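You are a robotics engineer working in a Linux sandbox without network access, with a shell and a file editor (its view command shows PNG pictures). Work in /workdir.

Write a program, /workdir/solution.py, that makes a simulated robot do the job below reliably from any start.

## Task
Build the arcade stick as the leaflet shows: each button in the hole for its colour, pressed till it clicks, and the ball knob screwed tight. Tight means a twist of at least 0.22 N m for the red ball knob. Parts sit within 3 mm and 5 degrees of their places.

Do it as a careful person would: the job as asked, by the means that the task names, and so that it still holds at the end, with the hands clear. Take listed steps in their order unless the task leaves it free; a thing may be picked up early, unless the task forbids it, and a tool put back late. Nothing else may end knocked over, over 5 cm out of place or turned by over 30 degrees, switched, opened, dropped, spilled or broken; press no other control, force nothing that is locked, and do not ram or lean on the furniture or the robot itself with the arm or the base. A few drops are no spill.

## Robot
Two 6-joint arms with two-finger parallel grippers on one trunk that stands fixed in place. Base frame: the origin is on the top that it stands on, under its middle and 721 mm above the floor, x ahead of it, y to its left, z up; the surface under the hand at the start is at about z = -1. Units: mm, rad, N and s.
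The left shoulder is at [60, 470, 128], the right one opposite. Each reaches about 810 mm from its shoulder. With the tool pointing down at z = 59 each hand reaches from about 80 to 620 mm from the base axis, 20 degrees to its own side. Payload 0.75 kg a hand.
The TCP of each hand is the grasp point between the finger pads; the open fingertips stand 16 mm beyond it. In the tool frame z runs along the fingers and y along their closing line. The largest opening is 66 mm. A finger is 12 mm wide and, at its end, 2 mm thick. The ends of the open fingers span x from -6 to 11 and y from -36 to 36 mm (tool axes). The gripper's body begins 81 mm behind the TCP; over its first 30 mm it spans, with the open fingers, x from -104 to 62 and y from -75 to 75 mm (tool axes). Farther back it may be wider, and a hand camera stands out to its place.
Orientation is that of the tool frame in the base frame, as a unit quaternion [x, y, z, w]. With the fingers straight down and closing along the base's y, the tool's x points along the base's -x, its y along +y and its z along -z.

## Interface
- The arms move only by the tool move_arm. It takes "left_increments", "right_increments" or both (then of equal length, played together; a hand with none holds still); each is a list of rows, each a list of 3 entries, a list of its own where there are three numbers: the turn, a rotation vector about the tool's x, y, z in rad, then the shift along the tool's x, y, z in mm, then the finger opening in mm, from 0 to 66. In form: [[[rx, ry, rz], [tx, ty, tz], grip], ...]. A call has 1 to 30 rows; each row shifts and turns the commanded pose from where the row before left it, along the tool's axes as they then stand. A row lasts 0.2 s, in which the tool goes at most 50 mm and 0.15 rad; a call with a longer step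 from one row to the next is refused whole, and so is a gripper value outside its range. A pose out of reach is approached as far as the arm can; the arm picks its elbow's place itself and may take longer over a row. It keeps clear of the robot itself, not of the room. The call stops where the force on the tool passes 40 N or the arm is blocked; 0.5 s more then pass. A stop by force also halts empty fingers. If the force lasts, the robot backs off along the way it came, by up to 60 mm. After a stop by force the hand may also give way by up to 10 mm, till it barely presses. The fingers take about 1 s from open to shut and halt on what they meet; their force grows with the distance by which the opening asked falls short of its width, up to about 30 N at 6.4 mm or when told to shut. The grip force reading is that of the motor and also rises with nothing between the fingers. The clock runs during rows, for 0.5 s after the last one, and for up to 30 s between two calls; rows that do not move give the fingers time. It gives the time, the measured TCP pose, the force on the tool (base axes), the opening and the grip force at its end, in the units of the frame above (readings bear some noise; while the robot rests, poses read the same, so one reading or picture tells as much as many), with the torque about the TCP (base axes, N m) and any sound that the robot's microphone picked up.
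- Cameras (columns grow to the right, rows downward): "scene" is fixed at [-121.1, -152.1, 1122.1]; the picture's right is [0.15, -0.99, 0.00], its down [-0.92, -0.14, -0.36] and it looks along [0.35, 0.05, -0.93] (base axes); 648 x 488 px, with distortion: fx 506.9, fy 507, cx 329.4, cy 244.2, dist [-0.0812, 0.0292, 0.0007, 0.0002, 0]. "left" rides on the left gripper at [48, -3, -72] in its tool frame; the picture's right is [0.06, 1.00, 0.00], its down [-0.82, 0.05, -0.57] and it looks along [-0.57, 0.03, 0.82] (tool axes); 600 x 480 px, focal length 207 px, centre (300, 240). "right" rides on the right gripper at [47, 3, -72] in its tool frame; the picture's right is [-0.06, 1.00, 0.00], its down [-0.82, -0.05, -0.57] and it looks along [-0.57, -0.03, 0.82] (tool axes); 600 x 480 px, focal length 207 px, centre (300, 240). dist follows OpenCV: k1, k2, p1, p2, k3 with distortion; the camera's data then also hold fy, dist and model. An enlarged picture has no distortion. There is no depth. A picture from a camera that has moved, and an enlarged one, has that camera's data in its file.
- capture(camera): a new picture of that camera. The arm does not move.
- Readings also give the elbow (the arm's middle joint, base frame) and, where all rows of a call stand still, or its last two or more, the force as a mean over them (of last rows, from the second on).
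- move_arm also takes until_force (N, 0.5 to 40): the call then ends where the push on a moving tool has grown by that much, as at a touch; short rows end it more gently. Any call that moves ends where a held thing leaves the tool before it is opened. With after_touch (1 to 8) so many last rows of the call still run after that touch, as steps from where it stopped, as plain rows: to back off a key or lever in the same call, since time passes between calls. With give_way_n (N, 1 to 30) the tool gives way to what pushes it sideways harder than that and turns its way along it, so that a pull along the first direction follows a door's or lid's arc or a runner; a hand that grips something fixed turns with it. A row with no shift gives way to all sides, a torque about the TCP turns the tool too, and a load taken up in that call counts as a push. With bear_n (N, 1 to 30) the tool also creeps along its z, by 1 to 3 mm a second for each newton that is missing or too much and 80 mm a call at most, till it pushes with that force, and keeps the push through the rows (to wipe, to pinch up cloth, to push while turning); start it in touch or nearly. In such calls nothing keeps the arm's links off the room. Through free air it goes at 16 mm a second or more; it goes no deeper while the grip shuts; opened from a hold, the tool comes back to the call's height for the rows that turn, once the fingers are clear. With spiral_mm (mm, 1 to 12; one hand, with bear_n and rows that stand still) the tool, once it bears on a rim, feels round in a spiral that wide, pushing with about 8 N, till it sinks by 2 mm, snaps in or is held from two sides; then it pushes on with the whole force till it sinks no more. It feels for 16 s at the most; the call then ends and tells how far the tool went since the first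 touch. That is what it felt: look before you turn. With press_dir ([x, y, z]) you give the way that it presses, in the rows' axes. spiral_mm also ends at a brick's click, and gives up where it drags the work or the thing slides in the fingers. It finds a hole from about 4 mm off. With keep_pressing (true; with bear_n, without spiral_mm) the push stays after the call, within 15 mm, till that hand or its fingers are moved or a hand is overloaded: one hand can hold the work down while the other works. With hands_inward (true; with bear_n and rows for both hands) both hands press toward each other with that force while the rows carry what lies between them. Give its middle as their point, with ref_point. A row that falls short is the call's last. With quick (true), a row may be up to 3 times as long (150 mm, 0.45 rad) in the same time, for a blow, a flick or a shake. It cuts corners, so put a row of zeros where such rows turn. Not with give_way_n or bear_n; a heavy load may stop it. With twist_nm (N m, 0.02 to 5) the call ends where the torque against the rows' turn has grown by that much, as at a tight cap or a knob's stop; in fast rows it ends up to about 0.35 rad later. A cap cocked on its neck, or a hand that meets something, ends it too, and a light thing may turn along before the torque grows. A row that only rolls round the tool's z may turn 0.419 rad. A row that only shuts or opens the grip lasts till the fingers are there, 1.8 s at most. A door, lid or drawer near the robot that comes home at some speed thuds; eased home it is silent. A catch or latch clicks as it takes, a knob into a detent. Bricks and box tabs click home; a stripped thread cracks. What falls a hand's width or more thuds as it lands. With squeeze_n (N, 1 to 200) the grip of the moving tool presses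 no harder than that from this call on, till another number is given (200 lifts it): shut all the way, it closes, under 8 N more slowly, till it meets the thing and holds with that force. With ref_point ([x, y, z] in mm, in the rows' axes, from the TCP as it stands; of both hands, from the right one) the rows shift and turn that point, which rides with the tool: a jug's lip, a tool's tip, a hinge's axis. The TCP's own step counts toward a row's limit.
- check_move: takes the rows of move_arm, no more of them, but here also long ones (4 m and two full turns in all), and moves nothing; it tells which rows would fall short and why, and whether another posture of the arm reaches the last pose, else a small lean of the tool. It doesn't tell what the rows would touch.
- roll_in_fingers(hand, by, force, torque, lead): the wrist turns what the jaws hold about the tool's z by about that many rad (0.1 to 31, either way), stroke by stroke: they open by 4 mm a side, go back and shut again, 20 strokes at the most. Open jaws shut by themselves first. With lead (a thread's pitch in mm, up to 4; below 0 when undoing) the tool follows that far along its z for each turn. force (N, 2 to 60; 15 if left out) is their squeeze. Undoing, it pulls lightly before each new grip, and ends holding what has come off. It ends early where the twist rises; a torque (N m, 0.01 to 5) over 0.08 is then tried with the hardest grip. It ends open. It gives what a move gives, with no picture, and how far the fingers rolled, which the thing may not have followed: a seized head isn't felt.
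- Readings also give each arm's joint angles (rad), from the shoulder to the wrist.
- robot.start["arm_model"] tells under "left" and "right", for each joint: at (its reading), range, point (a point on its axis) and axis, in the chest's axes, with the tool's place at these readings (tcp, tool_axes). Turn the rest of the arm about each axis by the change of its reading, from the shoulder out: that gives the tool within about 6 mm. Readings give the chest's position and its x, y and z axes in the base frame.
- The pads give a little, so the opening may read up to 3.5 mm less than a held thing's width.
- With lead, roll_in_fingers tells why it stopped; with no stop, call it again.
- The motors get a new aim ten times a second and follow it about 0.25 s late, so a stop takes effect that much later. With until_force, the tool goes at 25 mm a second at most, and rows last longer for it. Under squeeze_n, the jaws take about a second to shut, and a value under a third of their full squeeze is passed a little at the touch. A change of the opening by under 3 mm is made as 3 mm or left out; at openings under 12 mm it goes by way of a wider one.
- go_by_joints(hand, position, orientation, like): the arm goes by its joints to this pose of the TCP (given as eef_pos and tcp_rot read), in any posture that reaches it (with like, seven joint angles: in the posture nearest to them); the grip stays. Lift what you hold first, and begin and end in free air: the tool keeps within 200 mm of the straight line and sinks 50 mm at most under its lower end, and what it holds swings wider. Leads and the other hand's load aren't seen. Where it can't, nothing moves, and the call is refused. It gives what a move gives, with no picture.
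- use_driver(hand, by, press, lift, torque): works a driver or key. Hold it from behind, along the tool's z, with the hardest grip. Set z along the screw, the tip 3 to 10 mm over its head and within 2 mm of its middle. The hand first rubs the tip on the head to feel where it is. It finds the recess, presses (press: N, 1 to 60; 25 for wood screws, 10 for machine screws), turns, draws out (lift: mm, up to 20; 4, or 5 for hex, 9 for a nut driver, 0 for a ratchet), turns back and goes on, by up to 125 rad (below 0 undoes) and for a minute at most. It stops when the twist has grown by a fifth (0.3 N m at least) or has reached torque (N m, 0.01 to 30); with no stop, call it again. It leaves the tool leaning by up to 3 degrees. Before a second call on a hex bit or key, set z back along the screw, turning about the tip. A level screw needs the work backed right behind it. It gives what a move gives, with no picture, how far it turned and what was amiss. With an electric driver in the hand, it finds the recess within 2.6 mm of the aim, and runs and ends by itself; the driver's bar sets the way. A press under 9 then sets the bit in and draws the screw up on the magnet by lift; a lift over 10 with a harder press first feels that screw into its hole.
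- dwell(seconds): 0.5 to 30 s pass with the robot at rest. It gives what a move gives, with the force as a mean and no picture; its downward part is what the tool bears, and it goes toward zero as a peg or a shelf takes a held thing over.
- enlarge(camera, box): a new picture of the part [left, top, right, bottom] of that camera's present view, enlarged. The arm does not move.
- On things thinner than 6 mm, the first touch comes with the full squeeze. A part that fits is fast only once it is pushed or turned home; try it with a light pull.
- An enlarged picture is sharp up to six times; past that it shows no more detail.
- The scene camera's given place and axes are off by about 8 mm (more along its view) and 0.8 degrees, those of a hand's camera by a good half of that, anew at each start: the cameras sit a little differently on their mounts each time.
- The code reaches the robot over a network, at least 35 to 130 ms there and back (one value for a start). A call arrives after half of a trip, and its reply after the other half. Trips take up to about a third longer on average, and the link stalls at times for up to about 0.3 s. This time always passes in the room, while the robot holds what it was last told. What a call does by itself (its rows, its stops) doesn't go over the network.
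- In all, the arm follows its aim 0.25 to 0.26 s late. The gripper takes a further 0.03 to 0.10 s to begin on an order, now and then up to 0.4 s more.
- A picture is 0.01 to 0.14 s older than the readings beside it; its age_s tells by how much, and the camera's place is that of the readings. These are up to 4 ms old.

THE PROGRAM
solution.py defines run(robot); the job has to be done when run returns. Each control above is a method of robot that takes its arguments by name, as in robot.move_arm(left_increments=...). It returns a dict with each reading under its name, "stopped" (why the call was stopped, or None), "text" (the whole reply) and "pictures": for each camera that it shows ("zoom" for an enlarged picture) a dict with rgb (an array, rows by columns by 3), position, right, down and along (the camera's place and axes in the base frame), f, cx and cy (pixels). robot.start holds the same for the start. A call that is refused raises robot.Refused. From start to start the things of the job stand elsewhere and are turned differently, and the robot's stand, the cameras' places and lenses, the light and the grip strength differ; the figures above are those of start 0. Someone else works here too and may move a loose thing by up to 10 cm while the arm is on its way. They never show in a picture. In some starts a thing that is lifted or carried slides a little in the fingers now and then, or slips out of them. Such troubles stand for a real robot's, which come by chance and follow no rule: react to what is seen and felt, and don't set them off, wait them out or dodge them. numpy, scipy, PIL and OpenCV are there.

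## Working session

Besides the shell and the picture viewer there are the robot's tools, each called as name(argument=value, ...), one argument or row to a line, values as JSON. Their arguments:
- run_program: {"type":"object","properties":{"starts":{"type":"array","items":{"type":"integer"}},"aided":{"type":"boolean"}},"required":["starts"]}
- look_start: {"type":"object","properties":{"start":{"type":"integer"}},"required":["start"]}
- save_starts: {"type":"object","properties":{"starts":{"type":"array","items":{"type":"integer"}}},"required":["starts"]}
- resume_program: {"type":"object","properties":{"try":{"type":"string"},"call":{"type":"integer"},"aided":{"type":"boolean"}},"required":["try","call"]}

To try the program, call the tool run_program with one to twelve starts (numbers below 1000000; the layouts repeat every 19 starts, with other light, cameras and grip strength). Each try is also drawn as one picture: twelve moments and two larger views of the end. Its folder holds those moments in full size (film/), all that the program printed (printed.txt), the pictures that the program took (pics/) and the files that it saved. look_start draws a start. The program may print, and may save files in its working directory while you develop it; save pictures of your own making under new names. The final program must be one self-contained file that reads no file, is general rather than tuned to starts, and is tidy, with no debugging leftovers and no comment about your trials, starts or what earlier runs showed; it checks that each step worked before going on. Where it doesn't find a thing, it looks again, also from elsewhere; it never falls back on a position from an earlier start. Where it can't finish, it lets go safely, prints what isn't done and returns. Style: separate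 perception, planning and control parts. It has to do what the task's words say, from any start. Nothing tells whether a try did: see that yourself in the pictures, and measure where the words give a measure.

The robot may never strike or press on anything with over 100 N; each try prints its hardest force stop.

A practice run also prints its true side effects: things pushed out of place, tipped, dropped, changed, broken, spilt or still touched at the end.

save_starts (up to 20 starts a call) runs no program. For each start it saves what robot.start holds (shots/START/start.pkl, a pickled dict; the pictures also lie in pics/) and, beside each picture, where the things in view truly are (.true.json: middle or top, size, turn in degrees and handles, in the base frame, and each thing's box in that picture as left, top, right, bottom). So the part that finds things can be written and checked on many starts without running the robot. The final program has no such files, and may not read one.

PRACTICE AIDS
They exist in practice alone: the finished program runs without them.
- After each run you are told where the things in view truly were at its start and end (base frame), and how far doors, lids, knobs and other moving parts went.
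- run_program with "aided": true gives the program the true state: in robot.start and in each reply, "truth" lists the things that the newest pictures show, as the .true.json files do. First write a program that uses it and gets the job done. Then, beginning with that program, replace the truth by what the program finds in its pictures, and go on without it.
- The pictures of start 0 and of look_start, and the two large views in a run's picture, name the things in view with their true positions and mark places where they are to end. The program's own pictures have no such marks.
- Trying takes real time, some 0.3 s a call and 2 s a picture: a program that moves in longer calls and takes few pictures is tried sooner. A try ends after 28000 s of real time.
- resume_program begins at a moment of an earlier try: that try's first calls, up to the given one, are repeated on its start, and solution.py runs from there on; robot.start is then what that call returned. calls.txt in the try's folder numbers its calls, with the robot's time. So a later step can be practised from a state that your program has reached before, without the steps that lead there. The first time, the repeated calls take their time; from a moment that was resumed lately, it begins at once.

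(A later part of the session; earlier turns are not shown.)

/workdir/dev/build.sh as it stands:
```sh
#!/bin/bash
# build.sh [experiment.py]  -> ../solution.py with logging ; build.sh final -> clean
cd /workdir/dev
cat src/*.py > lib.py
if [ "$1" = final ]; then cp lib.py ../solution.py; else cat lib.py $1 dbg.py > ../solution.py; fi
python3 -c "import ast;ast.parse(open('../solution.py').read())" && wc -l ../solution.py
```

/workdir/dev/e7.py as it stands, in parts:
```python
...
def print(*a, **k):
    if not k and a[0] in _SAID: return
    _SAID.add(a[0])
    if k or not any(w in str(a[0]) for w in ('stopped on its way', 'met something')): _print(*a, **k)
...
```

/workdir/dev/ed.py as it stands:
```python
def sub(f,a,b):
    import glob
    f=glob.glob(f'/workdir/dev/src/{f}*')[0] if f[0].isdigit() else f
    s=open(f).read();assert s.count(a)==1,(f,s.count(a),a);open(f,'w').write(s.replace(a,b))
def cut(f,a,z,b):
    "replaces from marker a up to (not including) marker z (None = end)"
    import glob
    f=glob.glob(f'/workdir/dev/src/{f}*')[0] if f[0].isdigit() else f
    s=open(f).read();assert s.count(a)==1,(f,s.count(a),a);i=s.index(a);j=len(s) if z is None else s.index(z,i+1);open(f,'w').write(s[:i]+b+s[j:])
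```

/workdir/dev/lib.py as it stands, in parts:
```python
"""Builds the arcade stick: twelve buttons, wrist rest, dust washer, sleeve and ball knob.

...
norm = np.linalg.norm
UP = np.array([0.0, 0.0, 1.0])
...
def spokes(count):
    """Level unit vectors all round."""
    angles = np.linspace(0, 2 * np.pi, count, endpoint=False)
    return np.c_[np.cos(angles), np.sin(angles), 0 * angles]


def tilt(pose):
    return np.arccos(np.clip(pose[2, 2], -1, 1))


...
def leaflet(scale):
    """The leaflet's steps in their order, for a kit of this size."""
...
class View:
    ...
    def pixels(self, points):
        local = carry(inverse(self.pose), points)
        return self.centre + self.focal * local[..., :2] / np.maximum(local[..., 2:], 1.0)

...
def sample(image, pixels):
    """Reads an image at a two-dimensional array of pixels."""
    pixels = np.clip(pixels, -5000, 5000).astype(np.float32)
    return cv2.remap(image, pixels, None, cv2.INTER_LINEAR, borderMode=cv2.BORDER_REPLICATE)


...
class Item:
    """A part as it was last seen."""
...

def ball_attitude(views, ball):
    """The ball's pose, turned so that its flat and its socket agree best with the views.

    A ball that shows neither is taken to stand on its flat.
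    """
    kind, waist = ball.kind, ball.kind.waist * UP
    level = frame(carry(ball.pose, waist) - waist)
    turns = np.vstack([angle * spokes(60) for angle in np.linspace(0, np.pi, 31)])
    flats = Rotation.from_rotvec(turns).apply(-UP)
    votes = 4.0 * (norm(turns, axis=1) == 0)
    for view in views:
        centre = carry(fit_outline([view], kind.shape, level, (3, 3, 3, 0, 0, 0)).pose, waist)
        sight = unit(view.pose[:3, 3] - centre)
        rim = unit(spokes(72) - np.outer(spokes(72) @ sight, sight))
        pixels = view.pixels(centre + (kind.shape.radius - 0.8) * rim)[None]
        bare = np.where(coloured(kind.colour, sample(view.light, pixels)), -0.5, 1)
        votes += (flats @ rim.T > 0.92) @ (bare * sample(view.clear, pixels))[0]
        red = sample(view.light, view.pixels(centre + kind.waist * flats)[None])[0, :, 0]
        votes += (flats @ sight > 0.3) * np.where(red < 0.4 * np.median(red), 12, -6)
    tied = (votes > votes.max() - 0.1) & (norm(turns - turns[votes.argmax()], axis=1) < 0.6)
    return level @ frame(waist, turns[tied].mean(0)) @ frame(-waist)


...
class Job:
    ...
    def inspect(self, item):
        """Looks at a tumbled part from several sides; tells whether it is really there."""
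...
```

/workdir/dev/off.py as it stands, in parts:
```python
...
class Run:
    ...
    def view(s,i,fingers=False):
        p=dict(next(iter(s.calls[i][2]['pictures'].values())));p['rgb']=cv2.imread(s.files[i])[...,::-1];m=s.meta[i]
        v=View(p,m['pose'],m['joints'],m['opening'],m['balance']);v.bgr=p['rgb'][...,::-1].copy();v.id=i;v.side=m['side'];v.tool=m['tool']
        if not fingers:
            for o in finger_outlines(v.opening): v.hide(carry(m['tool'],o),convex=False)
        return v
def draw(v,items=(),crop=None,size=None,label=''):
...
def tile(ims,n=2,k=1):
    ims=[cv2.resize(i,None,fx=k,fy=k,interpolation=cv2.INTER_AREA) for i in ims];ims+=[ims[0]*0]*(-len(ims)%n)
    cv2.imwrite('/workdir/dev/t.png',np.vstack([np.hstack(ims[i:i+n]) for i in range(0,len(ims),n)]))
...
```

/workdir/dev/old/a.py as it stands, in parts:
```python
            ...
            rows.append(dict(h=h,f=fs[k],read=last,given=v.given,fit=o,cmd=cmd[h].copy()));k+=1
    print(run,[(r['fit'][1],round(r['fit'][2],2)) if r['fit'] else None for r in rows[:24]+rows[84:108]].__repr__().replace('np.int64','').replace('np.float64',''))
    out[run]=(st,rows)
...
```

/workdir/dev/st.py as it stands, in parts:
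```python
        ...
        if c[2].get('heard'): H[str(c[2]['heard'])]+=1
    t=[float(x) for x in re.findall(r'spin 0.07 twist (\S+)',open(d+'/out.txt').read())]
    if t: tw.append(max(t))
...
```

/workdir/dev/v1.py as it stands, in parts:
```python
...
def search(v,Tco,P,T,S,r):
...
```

View /workdir/dev/t.png

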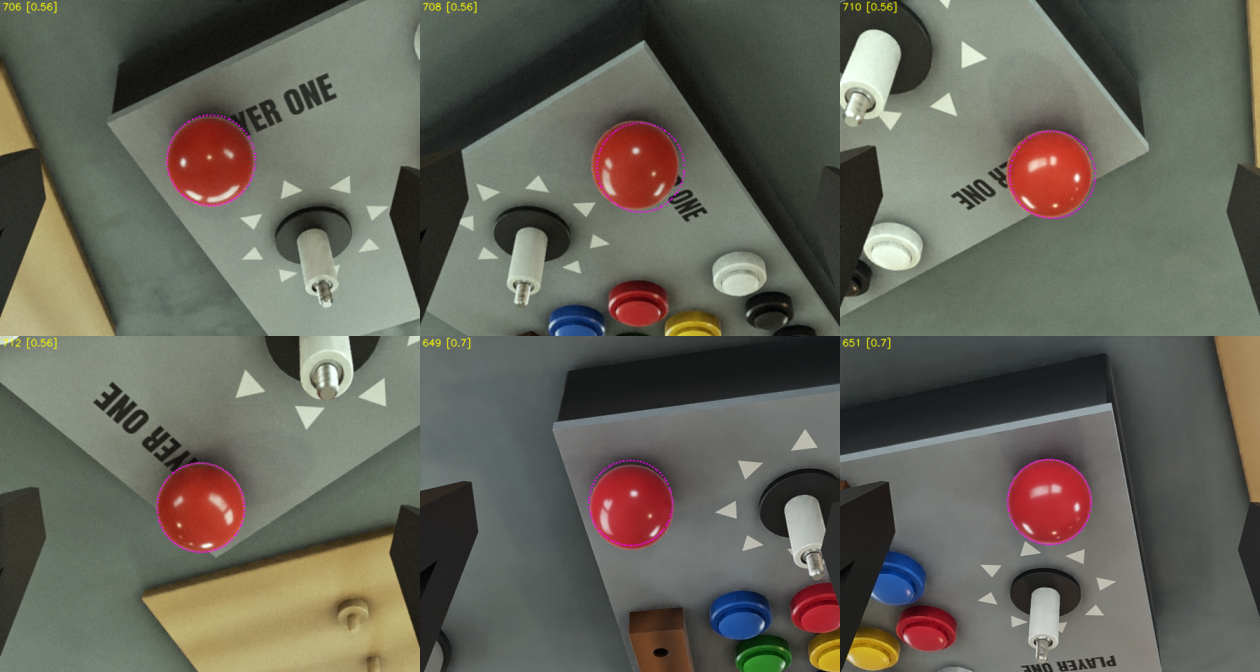

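```bash
cd /workdir/dev && cat > q.py <<'E'
from off import *
import re,inspect
src=inspect.getsource(lib.ball_attitude).replace("    tied =","    a=norm(turns,axis=1);i=np.where(a>0.13,votes,-99).argmax();return round(votes[0],1),round(votes[i],1),round(a[i],2)\n    tied =")
g=dict(vars(lib));exec(src,g);ba=g['ball_attitude']
for name,ids in(('034_start100',[706,708,710,712]),('034_start104',[649,651])):
    r=Run(name);n=[n for n in r.notes if isinstance(n[1],int) and n[1]==ids[0]][-1];K=leaflet(n[3])[-1].kind
    it=Item(K,n[2][0][1]);print(name,ba([r.view(i) for i in ids],it),[ba([r.view(i)],it) for i in ids])
res=[]
for d in sorted(glob.glob('../runs/034_*')+glob.glob('../runs/029_*')):
    r=Run(os.path.basename(d))
    for n in r.notes:
        if n[0]=='loose' and n[2][0][0]=='ball knob':
            res.append(tuple(map(float,ba([r.view(n[1])],Item(leaflet(n[3])[-1].kind,n[2][0][1])))))
print(res)
for d in sorted(glob.glob('../runs/02[4-9]_*')+glob.glob('../runs/034_*')):
    try: t=open(d+'/out.txt').read()
    except: continue
    if 'STEP 15' not in t: continue
    L=t[t.index('STEP 15'):].split('\n')
    for i,l in enumerate(L):
        if ' held ' in l and ' down ' in L[i-1]:
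            f=lambda s:re.search(r'foot (\[.*?\])',s).group(1)
            print(d[8:],f(L[i-2]),f(L[i-1]),'OK' if 'relax' in L[i+1] else 'BLOCKED',re.search(r'waist (\[.*?\])',l).group(1))
E
python3 q.py | sed 's/np.float64//g'
```

```text
034_start100 ((4.0), (0.0), (0.21)) [((4.0), (0.0), (0.21)), ((4.0), (0.5), (1.68)), ((4.0), (0.0), (0.21)), ((4.0), (0.0), (0.21))]
034_start104 ((4.0), (0.0), (0.21)) [((4.0), (0.0), (0.21)), ((4.0), (0.0), (0.21))]
[(4.0, 0.0, 0.21), (4.0, 0.0, 0.21), (4.0, 0.0, 0.21), (4.0, 0.0, 0.21), (4.0, 0.0, 0.21), (4.0, 0.0, 0.21), (4.0, 0.0, 0.21), (4.0, 0.0, 0.21), (4.0, 0.0, 0.21), (4.0, 0.0, 0.21), (4.0, 0.0, 0.21), (4.0, 0.0, 0.21), (4.0, 0.0, 0.21), (4.0, 0.0, 0.21), (4.0, 0.5, 1.68), (4.0, 0.0, 0.21), (4.0, 0.0, 0.21), (4.0, 0.0, 0.21), (4.0, 0.0, 0.21), (4.0, 0.0, 0.21), (4.0, 0.0, 0.21), (4.0, 0.0, 0.21), (4.0, 0.0, 0.21), (4.0, 0.0, 0.21), (4.0, 0.0, 0.21), (4.0, 12.0, 2.2), (4.0, 0.0, 0.21), (4.0, 0.0, 0.21), (4.0, 0.0, 0.21), (4.0, 0.0, 0.21), (4.0, 0.0, 0.21), (4.0, 0.0, 0.21)]
025_start22 [-0.0, -0.3, 46.3] [-0.1, -0.1, 40.1] OK [3.6, 0.0, 8.0]
025_start24 [-0.0, 0.6, 47.5] [0.0, 0.0, 41.5] OK [3.1, 0.0, 8.8]
025_start26 [0.2, 0.1, 46.3] [0.3, 0.2, 38.5] OK [2.5, 0.0, 8.5]
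025_start27 [-0.4, 0.4, 44.1] [0.2, -0.2, 38.5] OK [3.3, 0.1, 8.3]
025_start31 [-0.1, 0.5, 45.5] [0.1, -0.0, 38.9] OK [2.2, 0.1, 7.9]
025_start32 [0.3, 0.3, 43.9] [-0.1, 0.7, 38.1] OK [2.2, 0.2, 9.3]
025_start33 [0.1, -0.0, 51.0] [0.0, -0.1, 42.6] OK [2.1, 0.1, 9.0]
025_start34 [-0.1, 0.4, 43.8] [-0.2, -0.2, 37.8] OK [3.3, 0.1, 8.9]
025_start35 [0.6, 0.3, 44.3] [0.3, -0.0, 38.1] OK [3.5, 0.1, 8.8]
028_start19 [-0.1, 0.1, 45.2] [0.1, 0.0, 38.3] OK [2.4, 0.1, 8.3]
028_start25 [-0.1, 0.6, 45.2] [0.1, 0.2, 40.0] OK [3.0, 0.0, 7.8]
028_start29 [-0.2, -0.2, 48.1] [-0.2, -0.1, 39.7] OK [2.1, -0.1, 6.7]
028_start30 [0.3, 0.2, 46.6] [0.4, -0.2, 40.3] OK [3.0, 0.0, 7.2]
028_start36 [0.3, -0.2, 44.0] [0.3, 0.0, 37.6] OK [2.3, 0.1, 9.1]
028_start37 [-0.7, 0.4, 46.1] [0.1, -0.2, 38.2] OK [3.1, 0.1, 7.3]
028_start38 [-0.8, 1.4, 44.9] [-0.2, 0.1, 38.1] OK [3.1, 0.1, 8.0]
028_start41 [-0.3, 1.0, 47.5] [-0.4, 0.0, 40.4] OK [2.4, 0.1, 8.2]
029_start0 [0.3, 0.5, 45.1] [0.3, -0.1, 38.5] OK [3.1, 0.0, 8.0]
029_start1 [-0.7, -0.2, 44.5] [0.0, 0.0, 37.9] OK [2.7, 0.1, 7.7]
029_start13 [-0.3, 0.2, 44.3] [-0.2, 0.6, 38.5] OK [2.2, 0.1, 8.1]
029_start15 [0.0, 0.3, 44.5] [0.2, 0.1, 37.2] OK [3.3, 0.1, 9.9]
029_start16 [0.3, 0.0, 44.1] [0.2, -0.4, 38.0] OK [2.9, 0.1, 9.1]
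029_start17 [-0.3, 0.7, 44.5] [-0.1, -0.0, 37.5] OK [3.3, -0.0, 8.7]
029_start23 [-0.1, 0.4, 49.8] [0.1, -0.8, 43.6] OK [2.7, 0.0, 7.0]
029_start27 [0.3, 0.5, 45.4] [0.2, -0.3, 38.5] OK [2.7, 0.1, 7.8]
029_start32 [0.7, 0.4, 44.8] [0.3, 0.1, 37.4] OK [2.4, 0.1, 8.7]
029_start35 [-0.1, -0.1, 45.5] [-0.2, 0.3, 38.6] OK [2.6, 0.1, 8.7]
029_start5 [0.1, -0.2, 48.5] [0.4, -0.1, 40.5] OK [2.5, 0.0, 8.2]
029_start8 [-0.0, 0.1, 44.0] [0.1, -0.3, 39.1] OK [2.8, 0.0, 8.2]
034_start100 [-1.3, 3.2, 46.1] [-1.5, 1.5, 45.0] BLOCKED [3.5, -0.1, 7.2]
034_start100 [-0.7, 0.2, 47.7] [-0.2, -0.2, 42.0] OK [3.1, 0.0, 6.0]
034_start101 [0.3, 0.0, 45.0] [0.0, 0.2, 39.9] OK [4.3, 0.1, 8.5]
034_start102 [-0.4, 0.5, 46.6] [0.0, -0.1, 38.0] OK [2.5, 0.1, 8.0]
034_start103 [0.0, 0.7, 45.6] [0.1, 0.3, 38.7] OK [1.8, 0.0, 7.9]
034_start104 [-0.1, 0.4, 46.8] [-0.1, 0.3, 43.6] BLOCKED [3.0, 0.1, 0.7]
034_start104 [0.5, 0.6, 46.7] [-0.0, 0.4, 40.4] OK [2.9, 0.1, 6.7]
034_start105 [-0.6, 0.4, 48.0] [-0.1, 0.2, 39.9] OK [2.7, 0.0, 8.6]
034_start106 [-0.1, 0.4, 46.2] [0.1, 0.2, 40.1] OK [2.9, 0.1, 8.2]
034_start107 [-0.1, 0.7, 45.4] [0.3, -0.2, 40.0] OK [3.0, 0.0, 8.5]
034_start108 [-0.6, -0.4, 45.1] [0.2, -0.0, 38.0] OK [2.4, 0.1, 8.9]
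034_start109 [-0.4, 0.3, 50.3] [-0.1, 0.1, 43.5] OK [3.6, 0.1, 8.0]
034_start110 [-0.2, 0.6, 44.5] [0.5, -0.3, 38.5] OK [2.9, 0.2, 8.3]
034_start111 [-0.7, -0.0, 44.8] [-0.0, -0.2, 37.9] OK [3.2, 0.1, 9.8]
```

```bash
cd /workdir/dev && cat > q.py <<'E'
from off import *
import re,inspect
src=inspect.getsource(lib.ball_attitude).replace("    tied =","    a=norm(turns,axis=1);i=np.where(a>0.13,votes,-99).argmax();return round(votes[0],1),round(votes[i],1),round(a[i],2)\n    tied =")
g=dict(vars(lib));exec(src,g);ba=g['ball_attitude']
ims=[];N=0
for d in sorted(glob.glob('../runs/034_*')+glob.glob('../runs/02[589]_*')):
    r=Run(os.path.basename(d));k=0
    for n in r.notes:
        if n[0] in('loose','fitted') and n[2][0][0]=='ball knob':
            k+=n[0]=='fitted'
            if k>2: continue
            N+=1;v=r.view(n[1]);it=Item(leaflet(n[3])[-1].kind,n[2][0][1]);b=tuple(map(float,ba([v],it)))
            if b[1]>2: print(d,n[0],n[1],b);ims.append(draw(v,[(it.kind.shape,ball_attitude([v],it))],(it.middle,28),300))
print(N,len(ims))
if ims: tile(ims[:8],4)
E
python3 q.py | tail -20
```

```text
../runs/034_start100 fitted 754 (4.0, 12.0, 1.99)
../runs/034_start101 fitted 652 (4.0, 12.0, 1.99)
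../runs/034_start102 fitted 694 (4.0, 12.0, 2.41)
../runs/034_start102 fitted 708 (4.0, 12.0, 1.88)
../runs/034_start103 fitted 722 (4.0, 14.0, 1.88)
../runs/034_start104 fitted 691 (4.0, 12.0, 1.99)
../runs/034_start105 loose 606 (4.0, 12.0, 2.2)
../runs/034_start105 fitted 632 (4.0, 12.0, 2.51)
../runs/034_start105 fitted 646 (4.0, 12.0, 1.88)
../runs/034_start106 fitted 576 (4.0, 12.0, 2.41)
../runs/034_start106 fitted 591 (4.0, 17.0, 2.09)
../runs/034_start107 fitted 638 (4.0, 12.0, 2.41)
../runs/034_start107 fitted 652 (4.0, 12.0, 1.88)
../runs/034_start108 fitted 623 (4.0, 14.0, 2.3)
../runs/034_start108 fitted 638 (4.0, 12.0, 1.78)
../runs/034_start109 fitted 659 (4.0, 12.0, 2.51)
../runs/034_start109 fitted 673 (4.0, 12.0, 1.88)
../runs/034_start110 fitted 627 (4.0, 12.0, 1.88)
../runs/034_start111 fitted 666 (4.0, 12.0, 1.99)
131 61
```

View /workdir/dev/t.png

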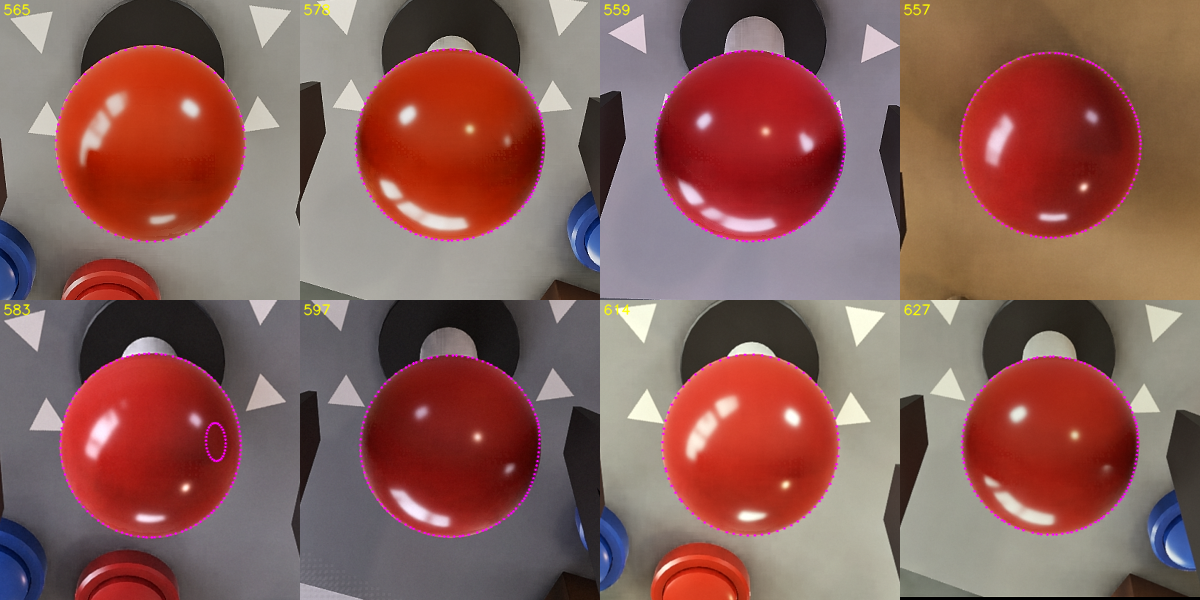

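```bash
cd /workdir/dev && cp lib.py old_lib.py && python3 - <<'E'
from ed import *
sub('20','''    flats = Rotation.from_rotvec(turns).apply(-UP)
''','''    axes = Rotation.from_rotvec(turns).as_matrix().transpose(0, 2, 1)
    flats = -axes[:, 2]
    probes = (np.vstack([0 * UP, 1.9 * kind.shape.socket * spokes(8)]) - waist) @ axes
''')
sub('20','''        red = sample(view.light, view.pixels(centre + kind.waist * flats)[None])[0, :, 0]
        votes += (flats @ sight > 0.3) * np.where(red < 0.4 * np.median(red), 12, -6)
''','''        red = sample(view.light, view.pixels(centre + probes))[..., 0]
        votes += (flats @ sight > 0.3) * np.where(red[:, 0] < 0.55 * red[:, 1:].min(1), 12, -6)
''')
E
./build.sh; python3 q.py | tail -5
cat > q2.py <<'E'
from off import *
import old_lib,re
ims=[]
for d in sorted(glob.glob('../runs/03[0-3]_*')):
    r=Run(os.path.basename(d))
    for m in re.finditer(r"inspected (\[.*?\]) \[\('ball knob'.*",open(d+'/out.txt').read()):
        ids=eval(m.group(1));n=[n for n in r.notes if isinstance(n[1],int) and n[1]==ids[0]][-1];it=Item(leaflet(n[3])[-1].kind,n[2][0][1])
        vs=[r.view(i) for i in ids];a,b=old_lib.ball_attitude(vs,it),ball_attitude(vs,it)
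        print(d[8:],ids,round(n[2][0][2],2),'old',round(tilt(a),2),'new',round(tilt(b),2),'diff',round(np.arccos(min(a[:3,2]@b[:3,2],1)),2),m.group(0).split('TRUE')[-1] if 'red ball' in m.group(0) else '')
E
python3 q2.py
```

```text
2194 ../solution.py
../runs/029_start17 fitted 605 (4.0, 3.0, 1.68)
../runs/034_start106 fitted 591 (4.0, 8.0, 1.57)
../runs/034_start108 fitted 623 (4.0, 5.0, 1.68)
../runs/034_start109 fitted 659 (4.0, 4.5, 1.68)
131 10
032_start10 [190, 192] 0.74 old 1.83 new 1.87 diff 0.95 
032_start10 [214, 216, 218, 220] 0.68 old 0.66 new 0.66 diff 0.0 
032_start10 [243, 245, 247, 249] 0.68 old 0.63 new 0.63 diff 0.0 
032_start10 [277, 279, 281, 283] 0.76 old 1.26 new 0.0 diff 1.26 
032_start10 [305, 307, 309, 311] 0.73 old 0.0 new 0.0 diff 0.0 
032_start10 [334, 336, 338, 340] 0.72 old 0.66 new 0.66 diff 0.0 
032_start10 [366, 368, 370, 372] 0.73 old 0.0 new 0.0 diff 0.0 
032_start10 [393, 395, 397, 399] 0.67 old 0.63 new 0.63 diff 0.0 
032_start10 [423, 425, 427, 429] 0.76 old 1.25 new 0.0 diff 1.25 
032_start10 [458, 460, 462, 464] 0.73 old 1.26 new 0.0 diff 1.26 
032_start10 [487, 489, 491, 493] 0.77 old 1.26 new 0.0 diff 1.26 
032_start10 [514, 516, 518, 520] 0.67 old 0.0 new 0.0 diff 0.0 
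032_start10 [544, 546, 548, 550] 0.73 old 1.36 new 0.52 diff 1.49 
032_start10 [574, 576, 578, 580] 0.66 old 0.0 new 0.0 diff 0.0 
032_start10 [610, 612, 614, 616] 0.66 old 0.0 new 0.0 diff 0.0 
032_start10 [646, 648, 650, 652] 0.73 old 0.0 new 0.0 diff 0.0 
032_start10 [681, 683, 685, 687] 0.75 old 1.26 new 0.0 diff 1.26 
032_start10 [715, 717, 719, 721] 0.71 old 0.0 new 0.0 diff 0.0 
032_start10 [756, 758, 760, 762] 0.73 old 1.25 new 0.0 diff 1.25 
032_start10 [784, 786, 788, 790] 0.76 old 0.0 new 0.0 diff 0.0 
032_start10 [813, 815, 817, 819] 0.76 old 0.63 new 0.63 diff 0.0 
032_start10 [853, 855, 857, 859] 0.75 old 0.0 new 0.0 diff 0.0 
032_start10 [884, 886, 888, 890] 0.77 old 0.0 new 0.0 diff 0.0 
032_start10 [911, 913, 915, 917] 0.68 old 0.0 new 0.0 diff 0.0 
032_start10 [941, 943, 945, 947] 0.84 old 0.0 new 0.0 diff 0.0 
032_start10 [970, 972, 974, 976] 0.64 old 0.52 new 0.52 diff 0.0 
032_start10 [998, 1000, 1002, 1004] 0.72 old 1.26 new 0.52 diff 1.43 
032_start10 [1026, 1028, 1030, 1032] 0.7 old 2.04 new 2.04 diff 0.0 
032_start10 [1059, 1061, 1063, 1065] 0.7 old 1.36 new 1.25 diff 0.52 
032_start10 [1086, 1088, 1090, 1092] 0.78 old 0.0 new 0.0 diff 0.0 
032_start10 [1120, 1122, 1124, 1126] 0.64 old 0.72 new 0.72 diff 0.0 
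032_start10 [1162, 1164, 1166, 1168] 0.68 old 0.0 new 0.0 diff 0.0 
032_start10 [1190, 1192, 1194, 1196] 0.7 old 0.0 new 0.0 diff 0.0 
032_start10 [1222, 1224, 1226, 1228] 0.71 old 0.63 new 0.63 diff 0.0 
032_start10 [1253, 1255, 1257, 1259] 0.7 old 0.0 new 0.0 diff 0.0 
032_start10 [1284, 1286, 1288, 1290] 0.09 old 1.15 new 1.05 diff 0.21 
032_start10 [1327, 1329] 0.62 old 0.0 new 0.0 diff 0.0 
032_start10 [1357, 1359, 1361, 1363] 0.69 old 0.0 new 0.0 diff 0.0 
032_start10 [1388, 1390, 1392, 1394] 0.76 old 0.02 new 0.02 diff 0.0 
032_start10 [1418, 1420, 1422, 1424] 0.65 old 0.63 new 0.63 diff 0.0 
032_start10 [1450, 1452, 1454, 1456] 0.74 old 0.0 new 0.0 diff 0.0 
032_start10 [1486, 1488, 1490, 1492] 0.8 old 1.25 new 0.0 diff 1.25 
032_start10 [1524, 1526, 1528, 1530] 0.7 old 0.0 new 0.0 diff 0.0 
032_start10 [1552, 1554, 1556, 1558] 0.8 old 0.63 new 0.63 diff 0.0 
032_start10 [1593, 1595, 1597, 1599] 0.64 old 0.0 new 0.0 diff 0.0 
032_start10 [1631, 1633, 1635, 1637] 0.75 old 0.0 new 0.0 diff 0.0 
032_start10 [1665, 1667, 1669, 1671] 0.65 old 0.0 new 0.0 diff 0.0 
032_start10 [1696, 1698, 1700, 1702] 0.73 old 0.63 new 0.63 diff 0.0 
032_start10 [1726, 1728, 1730, 1732] 0.73 old 1.68 new 1.68 diff 0.0 
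032_start10 [1757, 1759, 1761, 1763] 0.0 old 1.99 new 1.05 diff 2.93 
032_start11 [274, 276] 0.77 old 2.61 new 2.63 diff 0.02 
032_start11 [297, 299] 0.69 old 2.62 new 2.62 diff 0.0 
032_start11 [323, 325] 0.45 old 1.45 new 2.83 diff 1.37 
032_start11 [333, 335] 0.78 old 2.48 new 2.61 diff 0.14 
032_start11 [356, 358] 0.79 old 1.47 new 1.47 diff 0.0 
032_start11 [380, 382] 0.78 old 1.26 new 1.33 diff 0.19 
032_start11 [406, 408] 0.82 old 0.0 new 0.0 diff 0.0 
032_start11 [423, 425] 0.74 old 0.0 new 0.0 diff 0.0 
032_start11 [441, 443] 0.77 old 0.0 new 0.0 diff 0.0 
032_start11 [460, 462] 0.81 old 0.0 new 0.0 diff 0.0 
032_start11 [479, 481] 0.9 old 0.0 new 0.0 diff 0.0 
032_start11 [497, 499] 0.8 old 0.0 new 0.0 diff 0.0 
032_start11 [521, 523] 0.77 old 0.84 new 0.0 diff 0.84 
032_start11 [538, 540] 0.84 old 0.84 new 0.0 diff 0.84 
032_start11 [556, 558] 0.76 old 0.94 new 0.0 diff 0.94 
032_start12 [180, 182] 0.67 old 0.0 new 0.0 diff 0.0 
032_start12 [208, 210] 0.81 old 0.0 new 0.0 diff 0.0 
032_start12 [226, 228] 0.77 old 0.0 new 0.0 diff 0.0 
032_start12 [245, 247] 0.83 old 0.0 new 0.0 diff 0.0 
032_start12 [265, 267] 0.83 old 0.0 new 0.0 diff 0.0 
032_start12 [283, 285] 0.84 old 0.0 new 0.0 diff 0.0 
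032_start12 [301, 303] 0.8 old 0.0 new 0.0 diff 0.0 
032_start12 [319, 321] 0.78 old 0.0 new 0.0 diff 0.0 
032_start12 [337, 339] 0.79 old 0.0 new 0.0 diff 0.0 
032_start12 [355, 357] 0.8 old 0.0 new 0.0 diff 0.0 
032_start14 [279, 281, 283] 0.62 old 2.61 new 2.62 diff 0.03 
032_start14 [318, 320, 322] 0.02 old 1.99 new 1.99 diff 0.0 
032_start14 [362, 364, 366] 0.62 old 3.04 new 3.04 diff 0.01 
032_start14 [376, 378, 380] 0.68 old 3.04 new 3.04 diff 0.01 
032_start14 [390, 392, 394] 0.64 old 3.04 new 3.04 diff 0.01 
032_start14 [404, 406, 408] 0.62 old 3.04 new 3.04 diff 0.01 
032_start14 [418, 420, 422] 0.65 old 3.04 new 3.04 diff 0.01 
032_start14 [432, 434, 436] 0.67 old 3.04 new 3.04 diff 0.02 
032_start14 [446, 448, 450] 0.65 old 3.04 new 3.04 diff 0.01 
032_start19 [239, 241, 243, 245] 0.83 old 1.57 new 0.0 diff 1.57 
032_start19 [276, 278, 280] 0.89 old 1.26 new 0.63 diff 0.64 
032_start19 [308, 310, 312] 0.89 old 1.36 new 1.36 diff 0.0 
032_start19 [334, 336, 338] 0.78 old 1.26 new 1.05 diff 1.42 
032_start19 [360, 362, 364] 0.77 old 1.36 new 0.0 diff 1.36 
032_start19 [389, 391, 393] 0.81 old 1.36 new 0.52 diff 1.87 
032_start19 [416, 418, 420] 0.94 old 1.36 new 0.52 diff 1.8 
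032_start19 [446, 448, 450] 0.02 old 1.88 new 1.9 diff 0.32 
032_start19 [458, 460, 462] 0.91 old 1.36 new 0.0 diff 1.36 
032_start19 [479, 481, 483] 0.88 old 1.36 new 0.0 diff 1.36 
032_start19 [498, 500, 502] 0.9 old 1.36 new 0.0 diff 1.36 
032_start19 [518, 520, 522] 0.87 old 1.36 new 0.0 diff 1.36 
032_start19 [543, 545, 547] 0.81 old 1.36 new 0.0 diff 1.36 
032_start19 [564, 566, 568] 0.91 old 1.36 new 0.0 diff 1.36 
032_start19 [585, 587, 589] 0.91 old 1.36 new 0.0 diff 1.36 
033_start10 [118, 120] 0.71 old 1.36 new 0.0 diff 1.36 
033_start10 [142, 144] 0.55 old 0.0 new 0.0 diff 0.0 
033_start10 [183, 185] 0.63 old 0.0 new 0.0 diff 0.0 
033_start10 [225, 227] 0.68 old 0.0 new 0.0 diff 0.0 
033_start10 [258, 260] 0.73 old 0.0 new 0.0 diff 0.0 
033_start10 [296, 298] 0.69 old 0.0 new 0.0 diff 0.0 
033_start10 [327, 329] 0.71 old 0.0 new 0.0 diff 0.0 
033_start10 [364, 366] 0.64 old 0.0 new 0.0 diff 0.0 
033_start10 [396, 398] 0.63 old 0.0 new 0.0 diff 0.0 
033_start11 [152, 154, 156] 0.7 old 1.26 new 0.84 diff 0.5 
033_start11 [183, 185] 0.71 old 0.0 new 0.0 diff 0.0 
033_start11 [221, 223, 225] 0.72 old 1.26 new 0.0 diff 1.26 
033_start11 [247, 249] 0.76 old 2.14 new 2.15 diff 0.02 
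033_start11 [278, 280] 0.83 old 1.66 new 1.66 diff 0.0 
033_start11 [303, 305] 0.73 old 0.0 new 0.0 diff 0.0 
033_start12 [139, 141] 0.71 old 2.62 new 2.62 diff 0.0 
033_start12 [187, 189] 0.73 old 2.62 new 2.62 diff 0.0 
033_start12 [211, 213] 0.79 old 0.0 new 0.0 diff 0.0 
033_start12 [250, 252] 0.82 old 0.0 new 0.0 diff 0.0 
033_start12 [288, 290] 0.74 old 0.0 new 0.0 diff 0.0 
033_start12 [329, 331] 0.72 old 0.02 new 0.02 diff 0.0 
033_start18 [131, 133] 0.76 old 2.66 new 2.62 diff 0.06 
033_start18 [158, 160, 162] 0.72 old 1.59 new 1.64 diff 0.07 
033_start18 [187, 189, 191] 0.73 old 1.15 new 0.73 diff 0.42 
033_start18 [213, 215, 217] 0.73 old 1.41 new 0.0 diff 1.41 
033_start18 [242, 244, 246] 0.74 old 1.41 new 0.0 diff 1.41 
033_start18 [270, 272, 274] 0.71 old 1.41 new 1.47 diff 1.24 
033_start18 [302, 304, 306] 0.67 old 1.26 new 0.73 diff 0.6 
033_start18 [332, 334, 336] 0.73 old 1.41 new 0.02 diff 1.39 
033_start18 [368, 370, 372] 0.71 old 1.41 new 0.0 diff 1.41 
033_start18 [402, 404, 406] 0.82 old 1.36 new 1.85 diff 1.18 
033_start18 [430, 432, 434] 0.76 old 1.26 new 0.89 diff 0.46 
033_start18 [459, 461, 463] 0.73 old 1.26 new 0.71 diff 0.58 
033_start18 [493, 495, 497] 0.67 old 1.43 new 0.0 diff 1.43 
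033_start18 [527, 529, 531] 0.78 old 1.26 new 0.84 diff 0.43 
033_start18 [560, 562, 564] 0.79 old 1.43 new 0.0 diff 1.43 
033_start18 [590, 592, 594] 0.81 old 1.41 new 0.0 diff 1.41 
033_start18 [628, 630, 632] 0.78 old 1.41 new 2.09 diff 1.26 
033_start18 [666, 668, 670] 0.76 old 1.26 new 0.94 diff 0.32 
033_start18 [697, 699, 701] 0.74 old 1.26 new 0.0 diff 1.26 
033_start18 [727, 729, 731] 0.69 old 1.41 new 0.0 diff 1.41 
033_start18 [765, 767, 769] 0.77 old 1.36 new 0.0 diff 1.36 
033_start18 [792, 794, 796] 0.74 old 1.36 new 0.0 diff 1.36 
033_start18 [822, 824, 826] 0.73 old 1.36 new 0.0 diff 1.36 
033_start18 [860, 862, 864] 0.76 old 1.43 new 0.0 diff 1.43 
033_start19 [181, 183, 185] 0.91 old 2.62 new 2.62 diff 0.0 
033_start19 [207, 209, 211] 0.08 old 1.78 new 1.57 diff 0.38 
033_start19 [262, 264, 266] 0.83 old 3.04 new 3.08 diff 0.17 
033_start19 [301, 303, 305] 0.84 old 1.46 new 0.0 diff 1.46 
033_start19 [327, 329, 331] 0.01 old 2.17 new 1.15 diff 2.38 
033_start19 [369, 371, 373] 0.84 old 0.0 new 0.0 diff 0.0 
033_start19 [415, 417, 419, 421] 0.8 old 1.26 new 0.0 diff 1.26 
033_start19 [457, 459, 461] 0.77 old 1.36 new 0.0 diff 1.36 
033_start19 [486, 488, 490] 0.8 old 1.36 new 0.63 diff 1.98 
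033_start19 [520, 522, 524] 0.91 old 2.61 new 2.61 diff 0.05 
033_start19 [545, 547, 549] 0.93 old 1.36 new 1.15 diff 0.82 
033_start19 [575, 577, 579] 0.76 old 1.36 new 0.0 diff 1.36 
033_start19 [615, 617, 619] 0.81 old 1.36 new 0.0 diff 1.36 
033_start19 [641, 643, 645] 0.89 old 1.36 new 0.0 diff 1.36 
033_start19 [683, 685, 687] 0.88 old 1.36 new 1.57 diff 2.93 
033_start19 [725, 727, 729] 0.91 old 2.61 new 2.61 diff 0.0 
033_start19 [751, 753, 755] 0.81 old 1.41 new 0.0 diff 1.41 
033_start19 [788, 790, 792] 0.83 old 1.36 new 0.0 diff 1.36 
```

```bash
cd /workdir/dev && cat > q3.py <<'E'
from off import *
import old_lib
ims=[]
for name,ids in(('033_start18',[213,215,217]),('033_start19',[457,459,461]),('033_start10',[118,120]),('032_start10',[277,279,281,283]),('033_start18',[187,189,191]),('033_start11',[221,223,225])):
    r=Run(name);n=[n for n in r.notes if isinstance(n[1],int) and n[1]==ids[0]][-1];it=Item(leaflet(n[3])[-1].kind,n[2][0][1])
    vs=[r.view(i) for i in ids]
    ims+=[draw(v,[],(it.middle,24),210) for v in vs]
tile(ims,6)
E
python3 q3.py
```

```text
(no output)
```

View /workdir/dev/t.png

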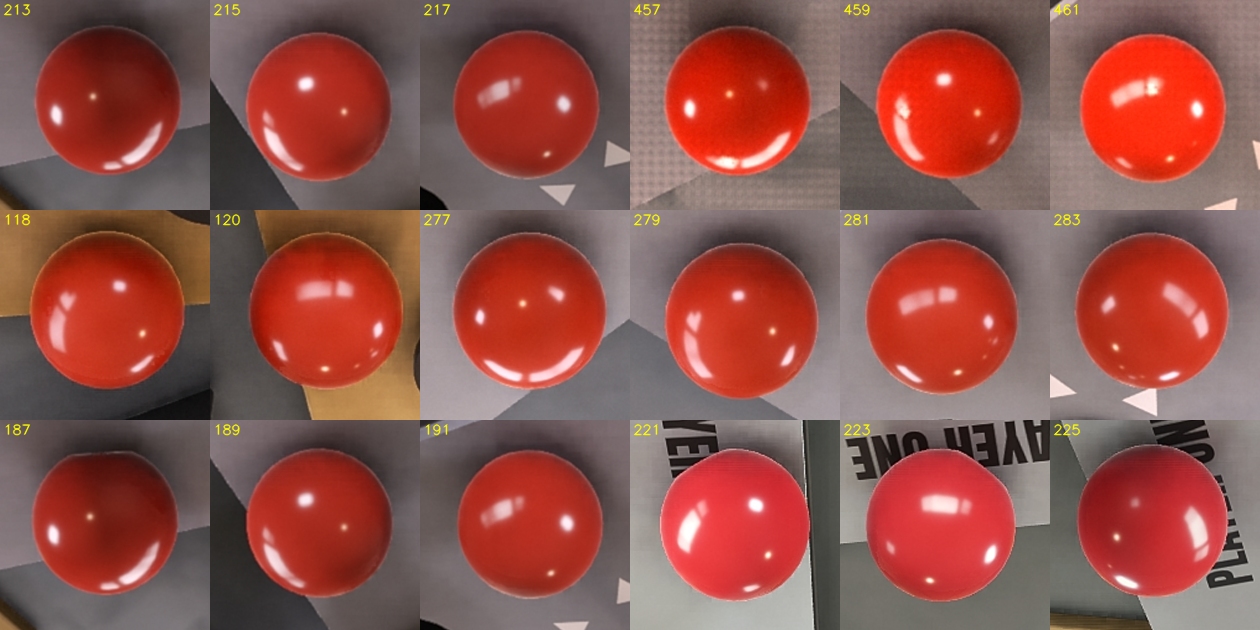

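```bash
cd /workdir/dev && sed -i "s/^for name,ids in(.*/for name,ids in(('032_start10',[214,216,218,220]),('032_start10',[544,546,548,550]),('032_start10',[970,972,974,976]),('032_start19',[389,391,393]),('032_start19',[308,310,312]),('033_start18',[402,404,406]),('033_start19',[683,685,687])):/" q3.py && python3 q3.py
```

```text
(no output)
```

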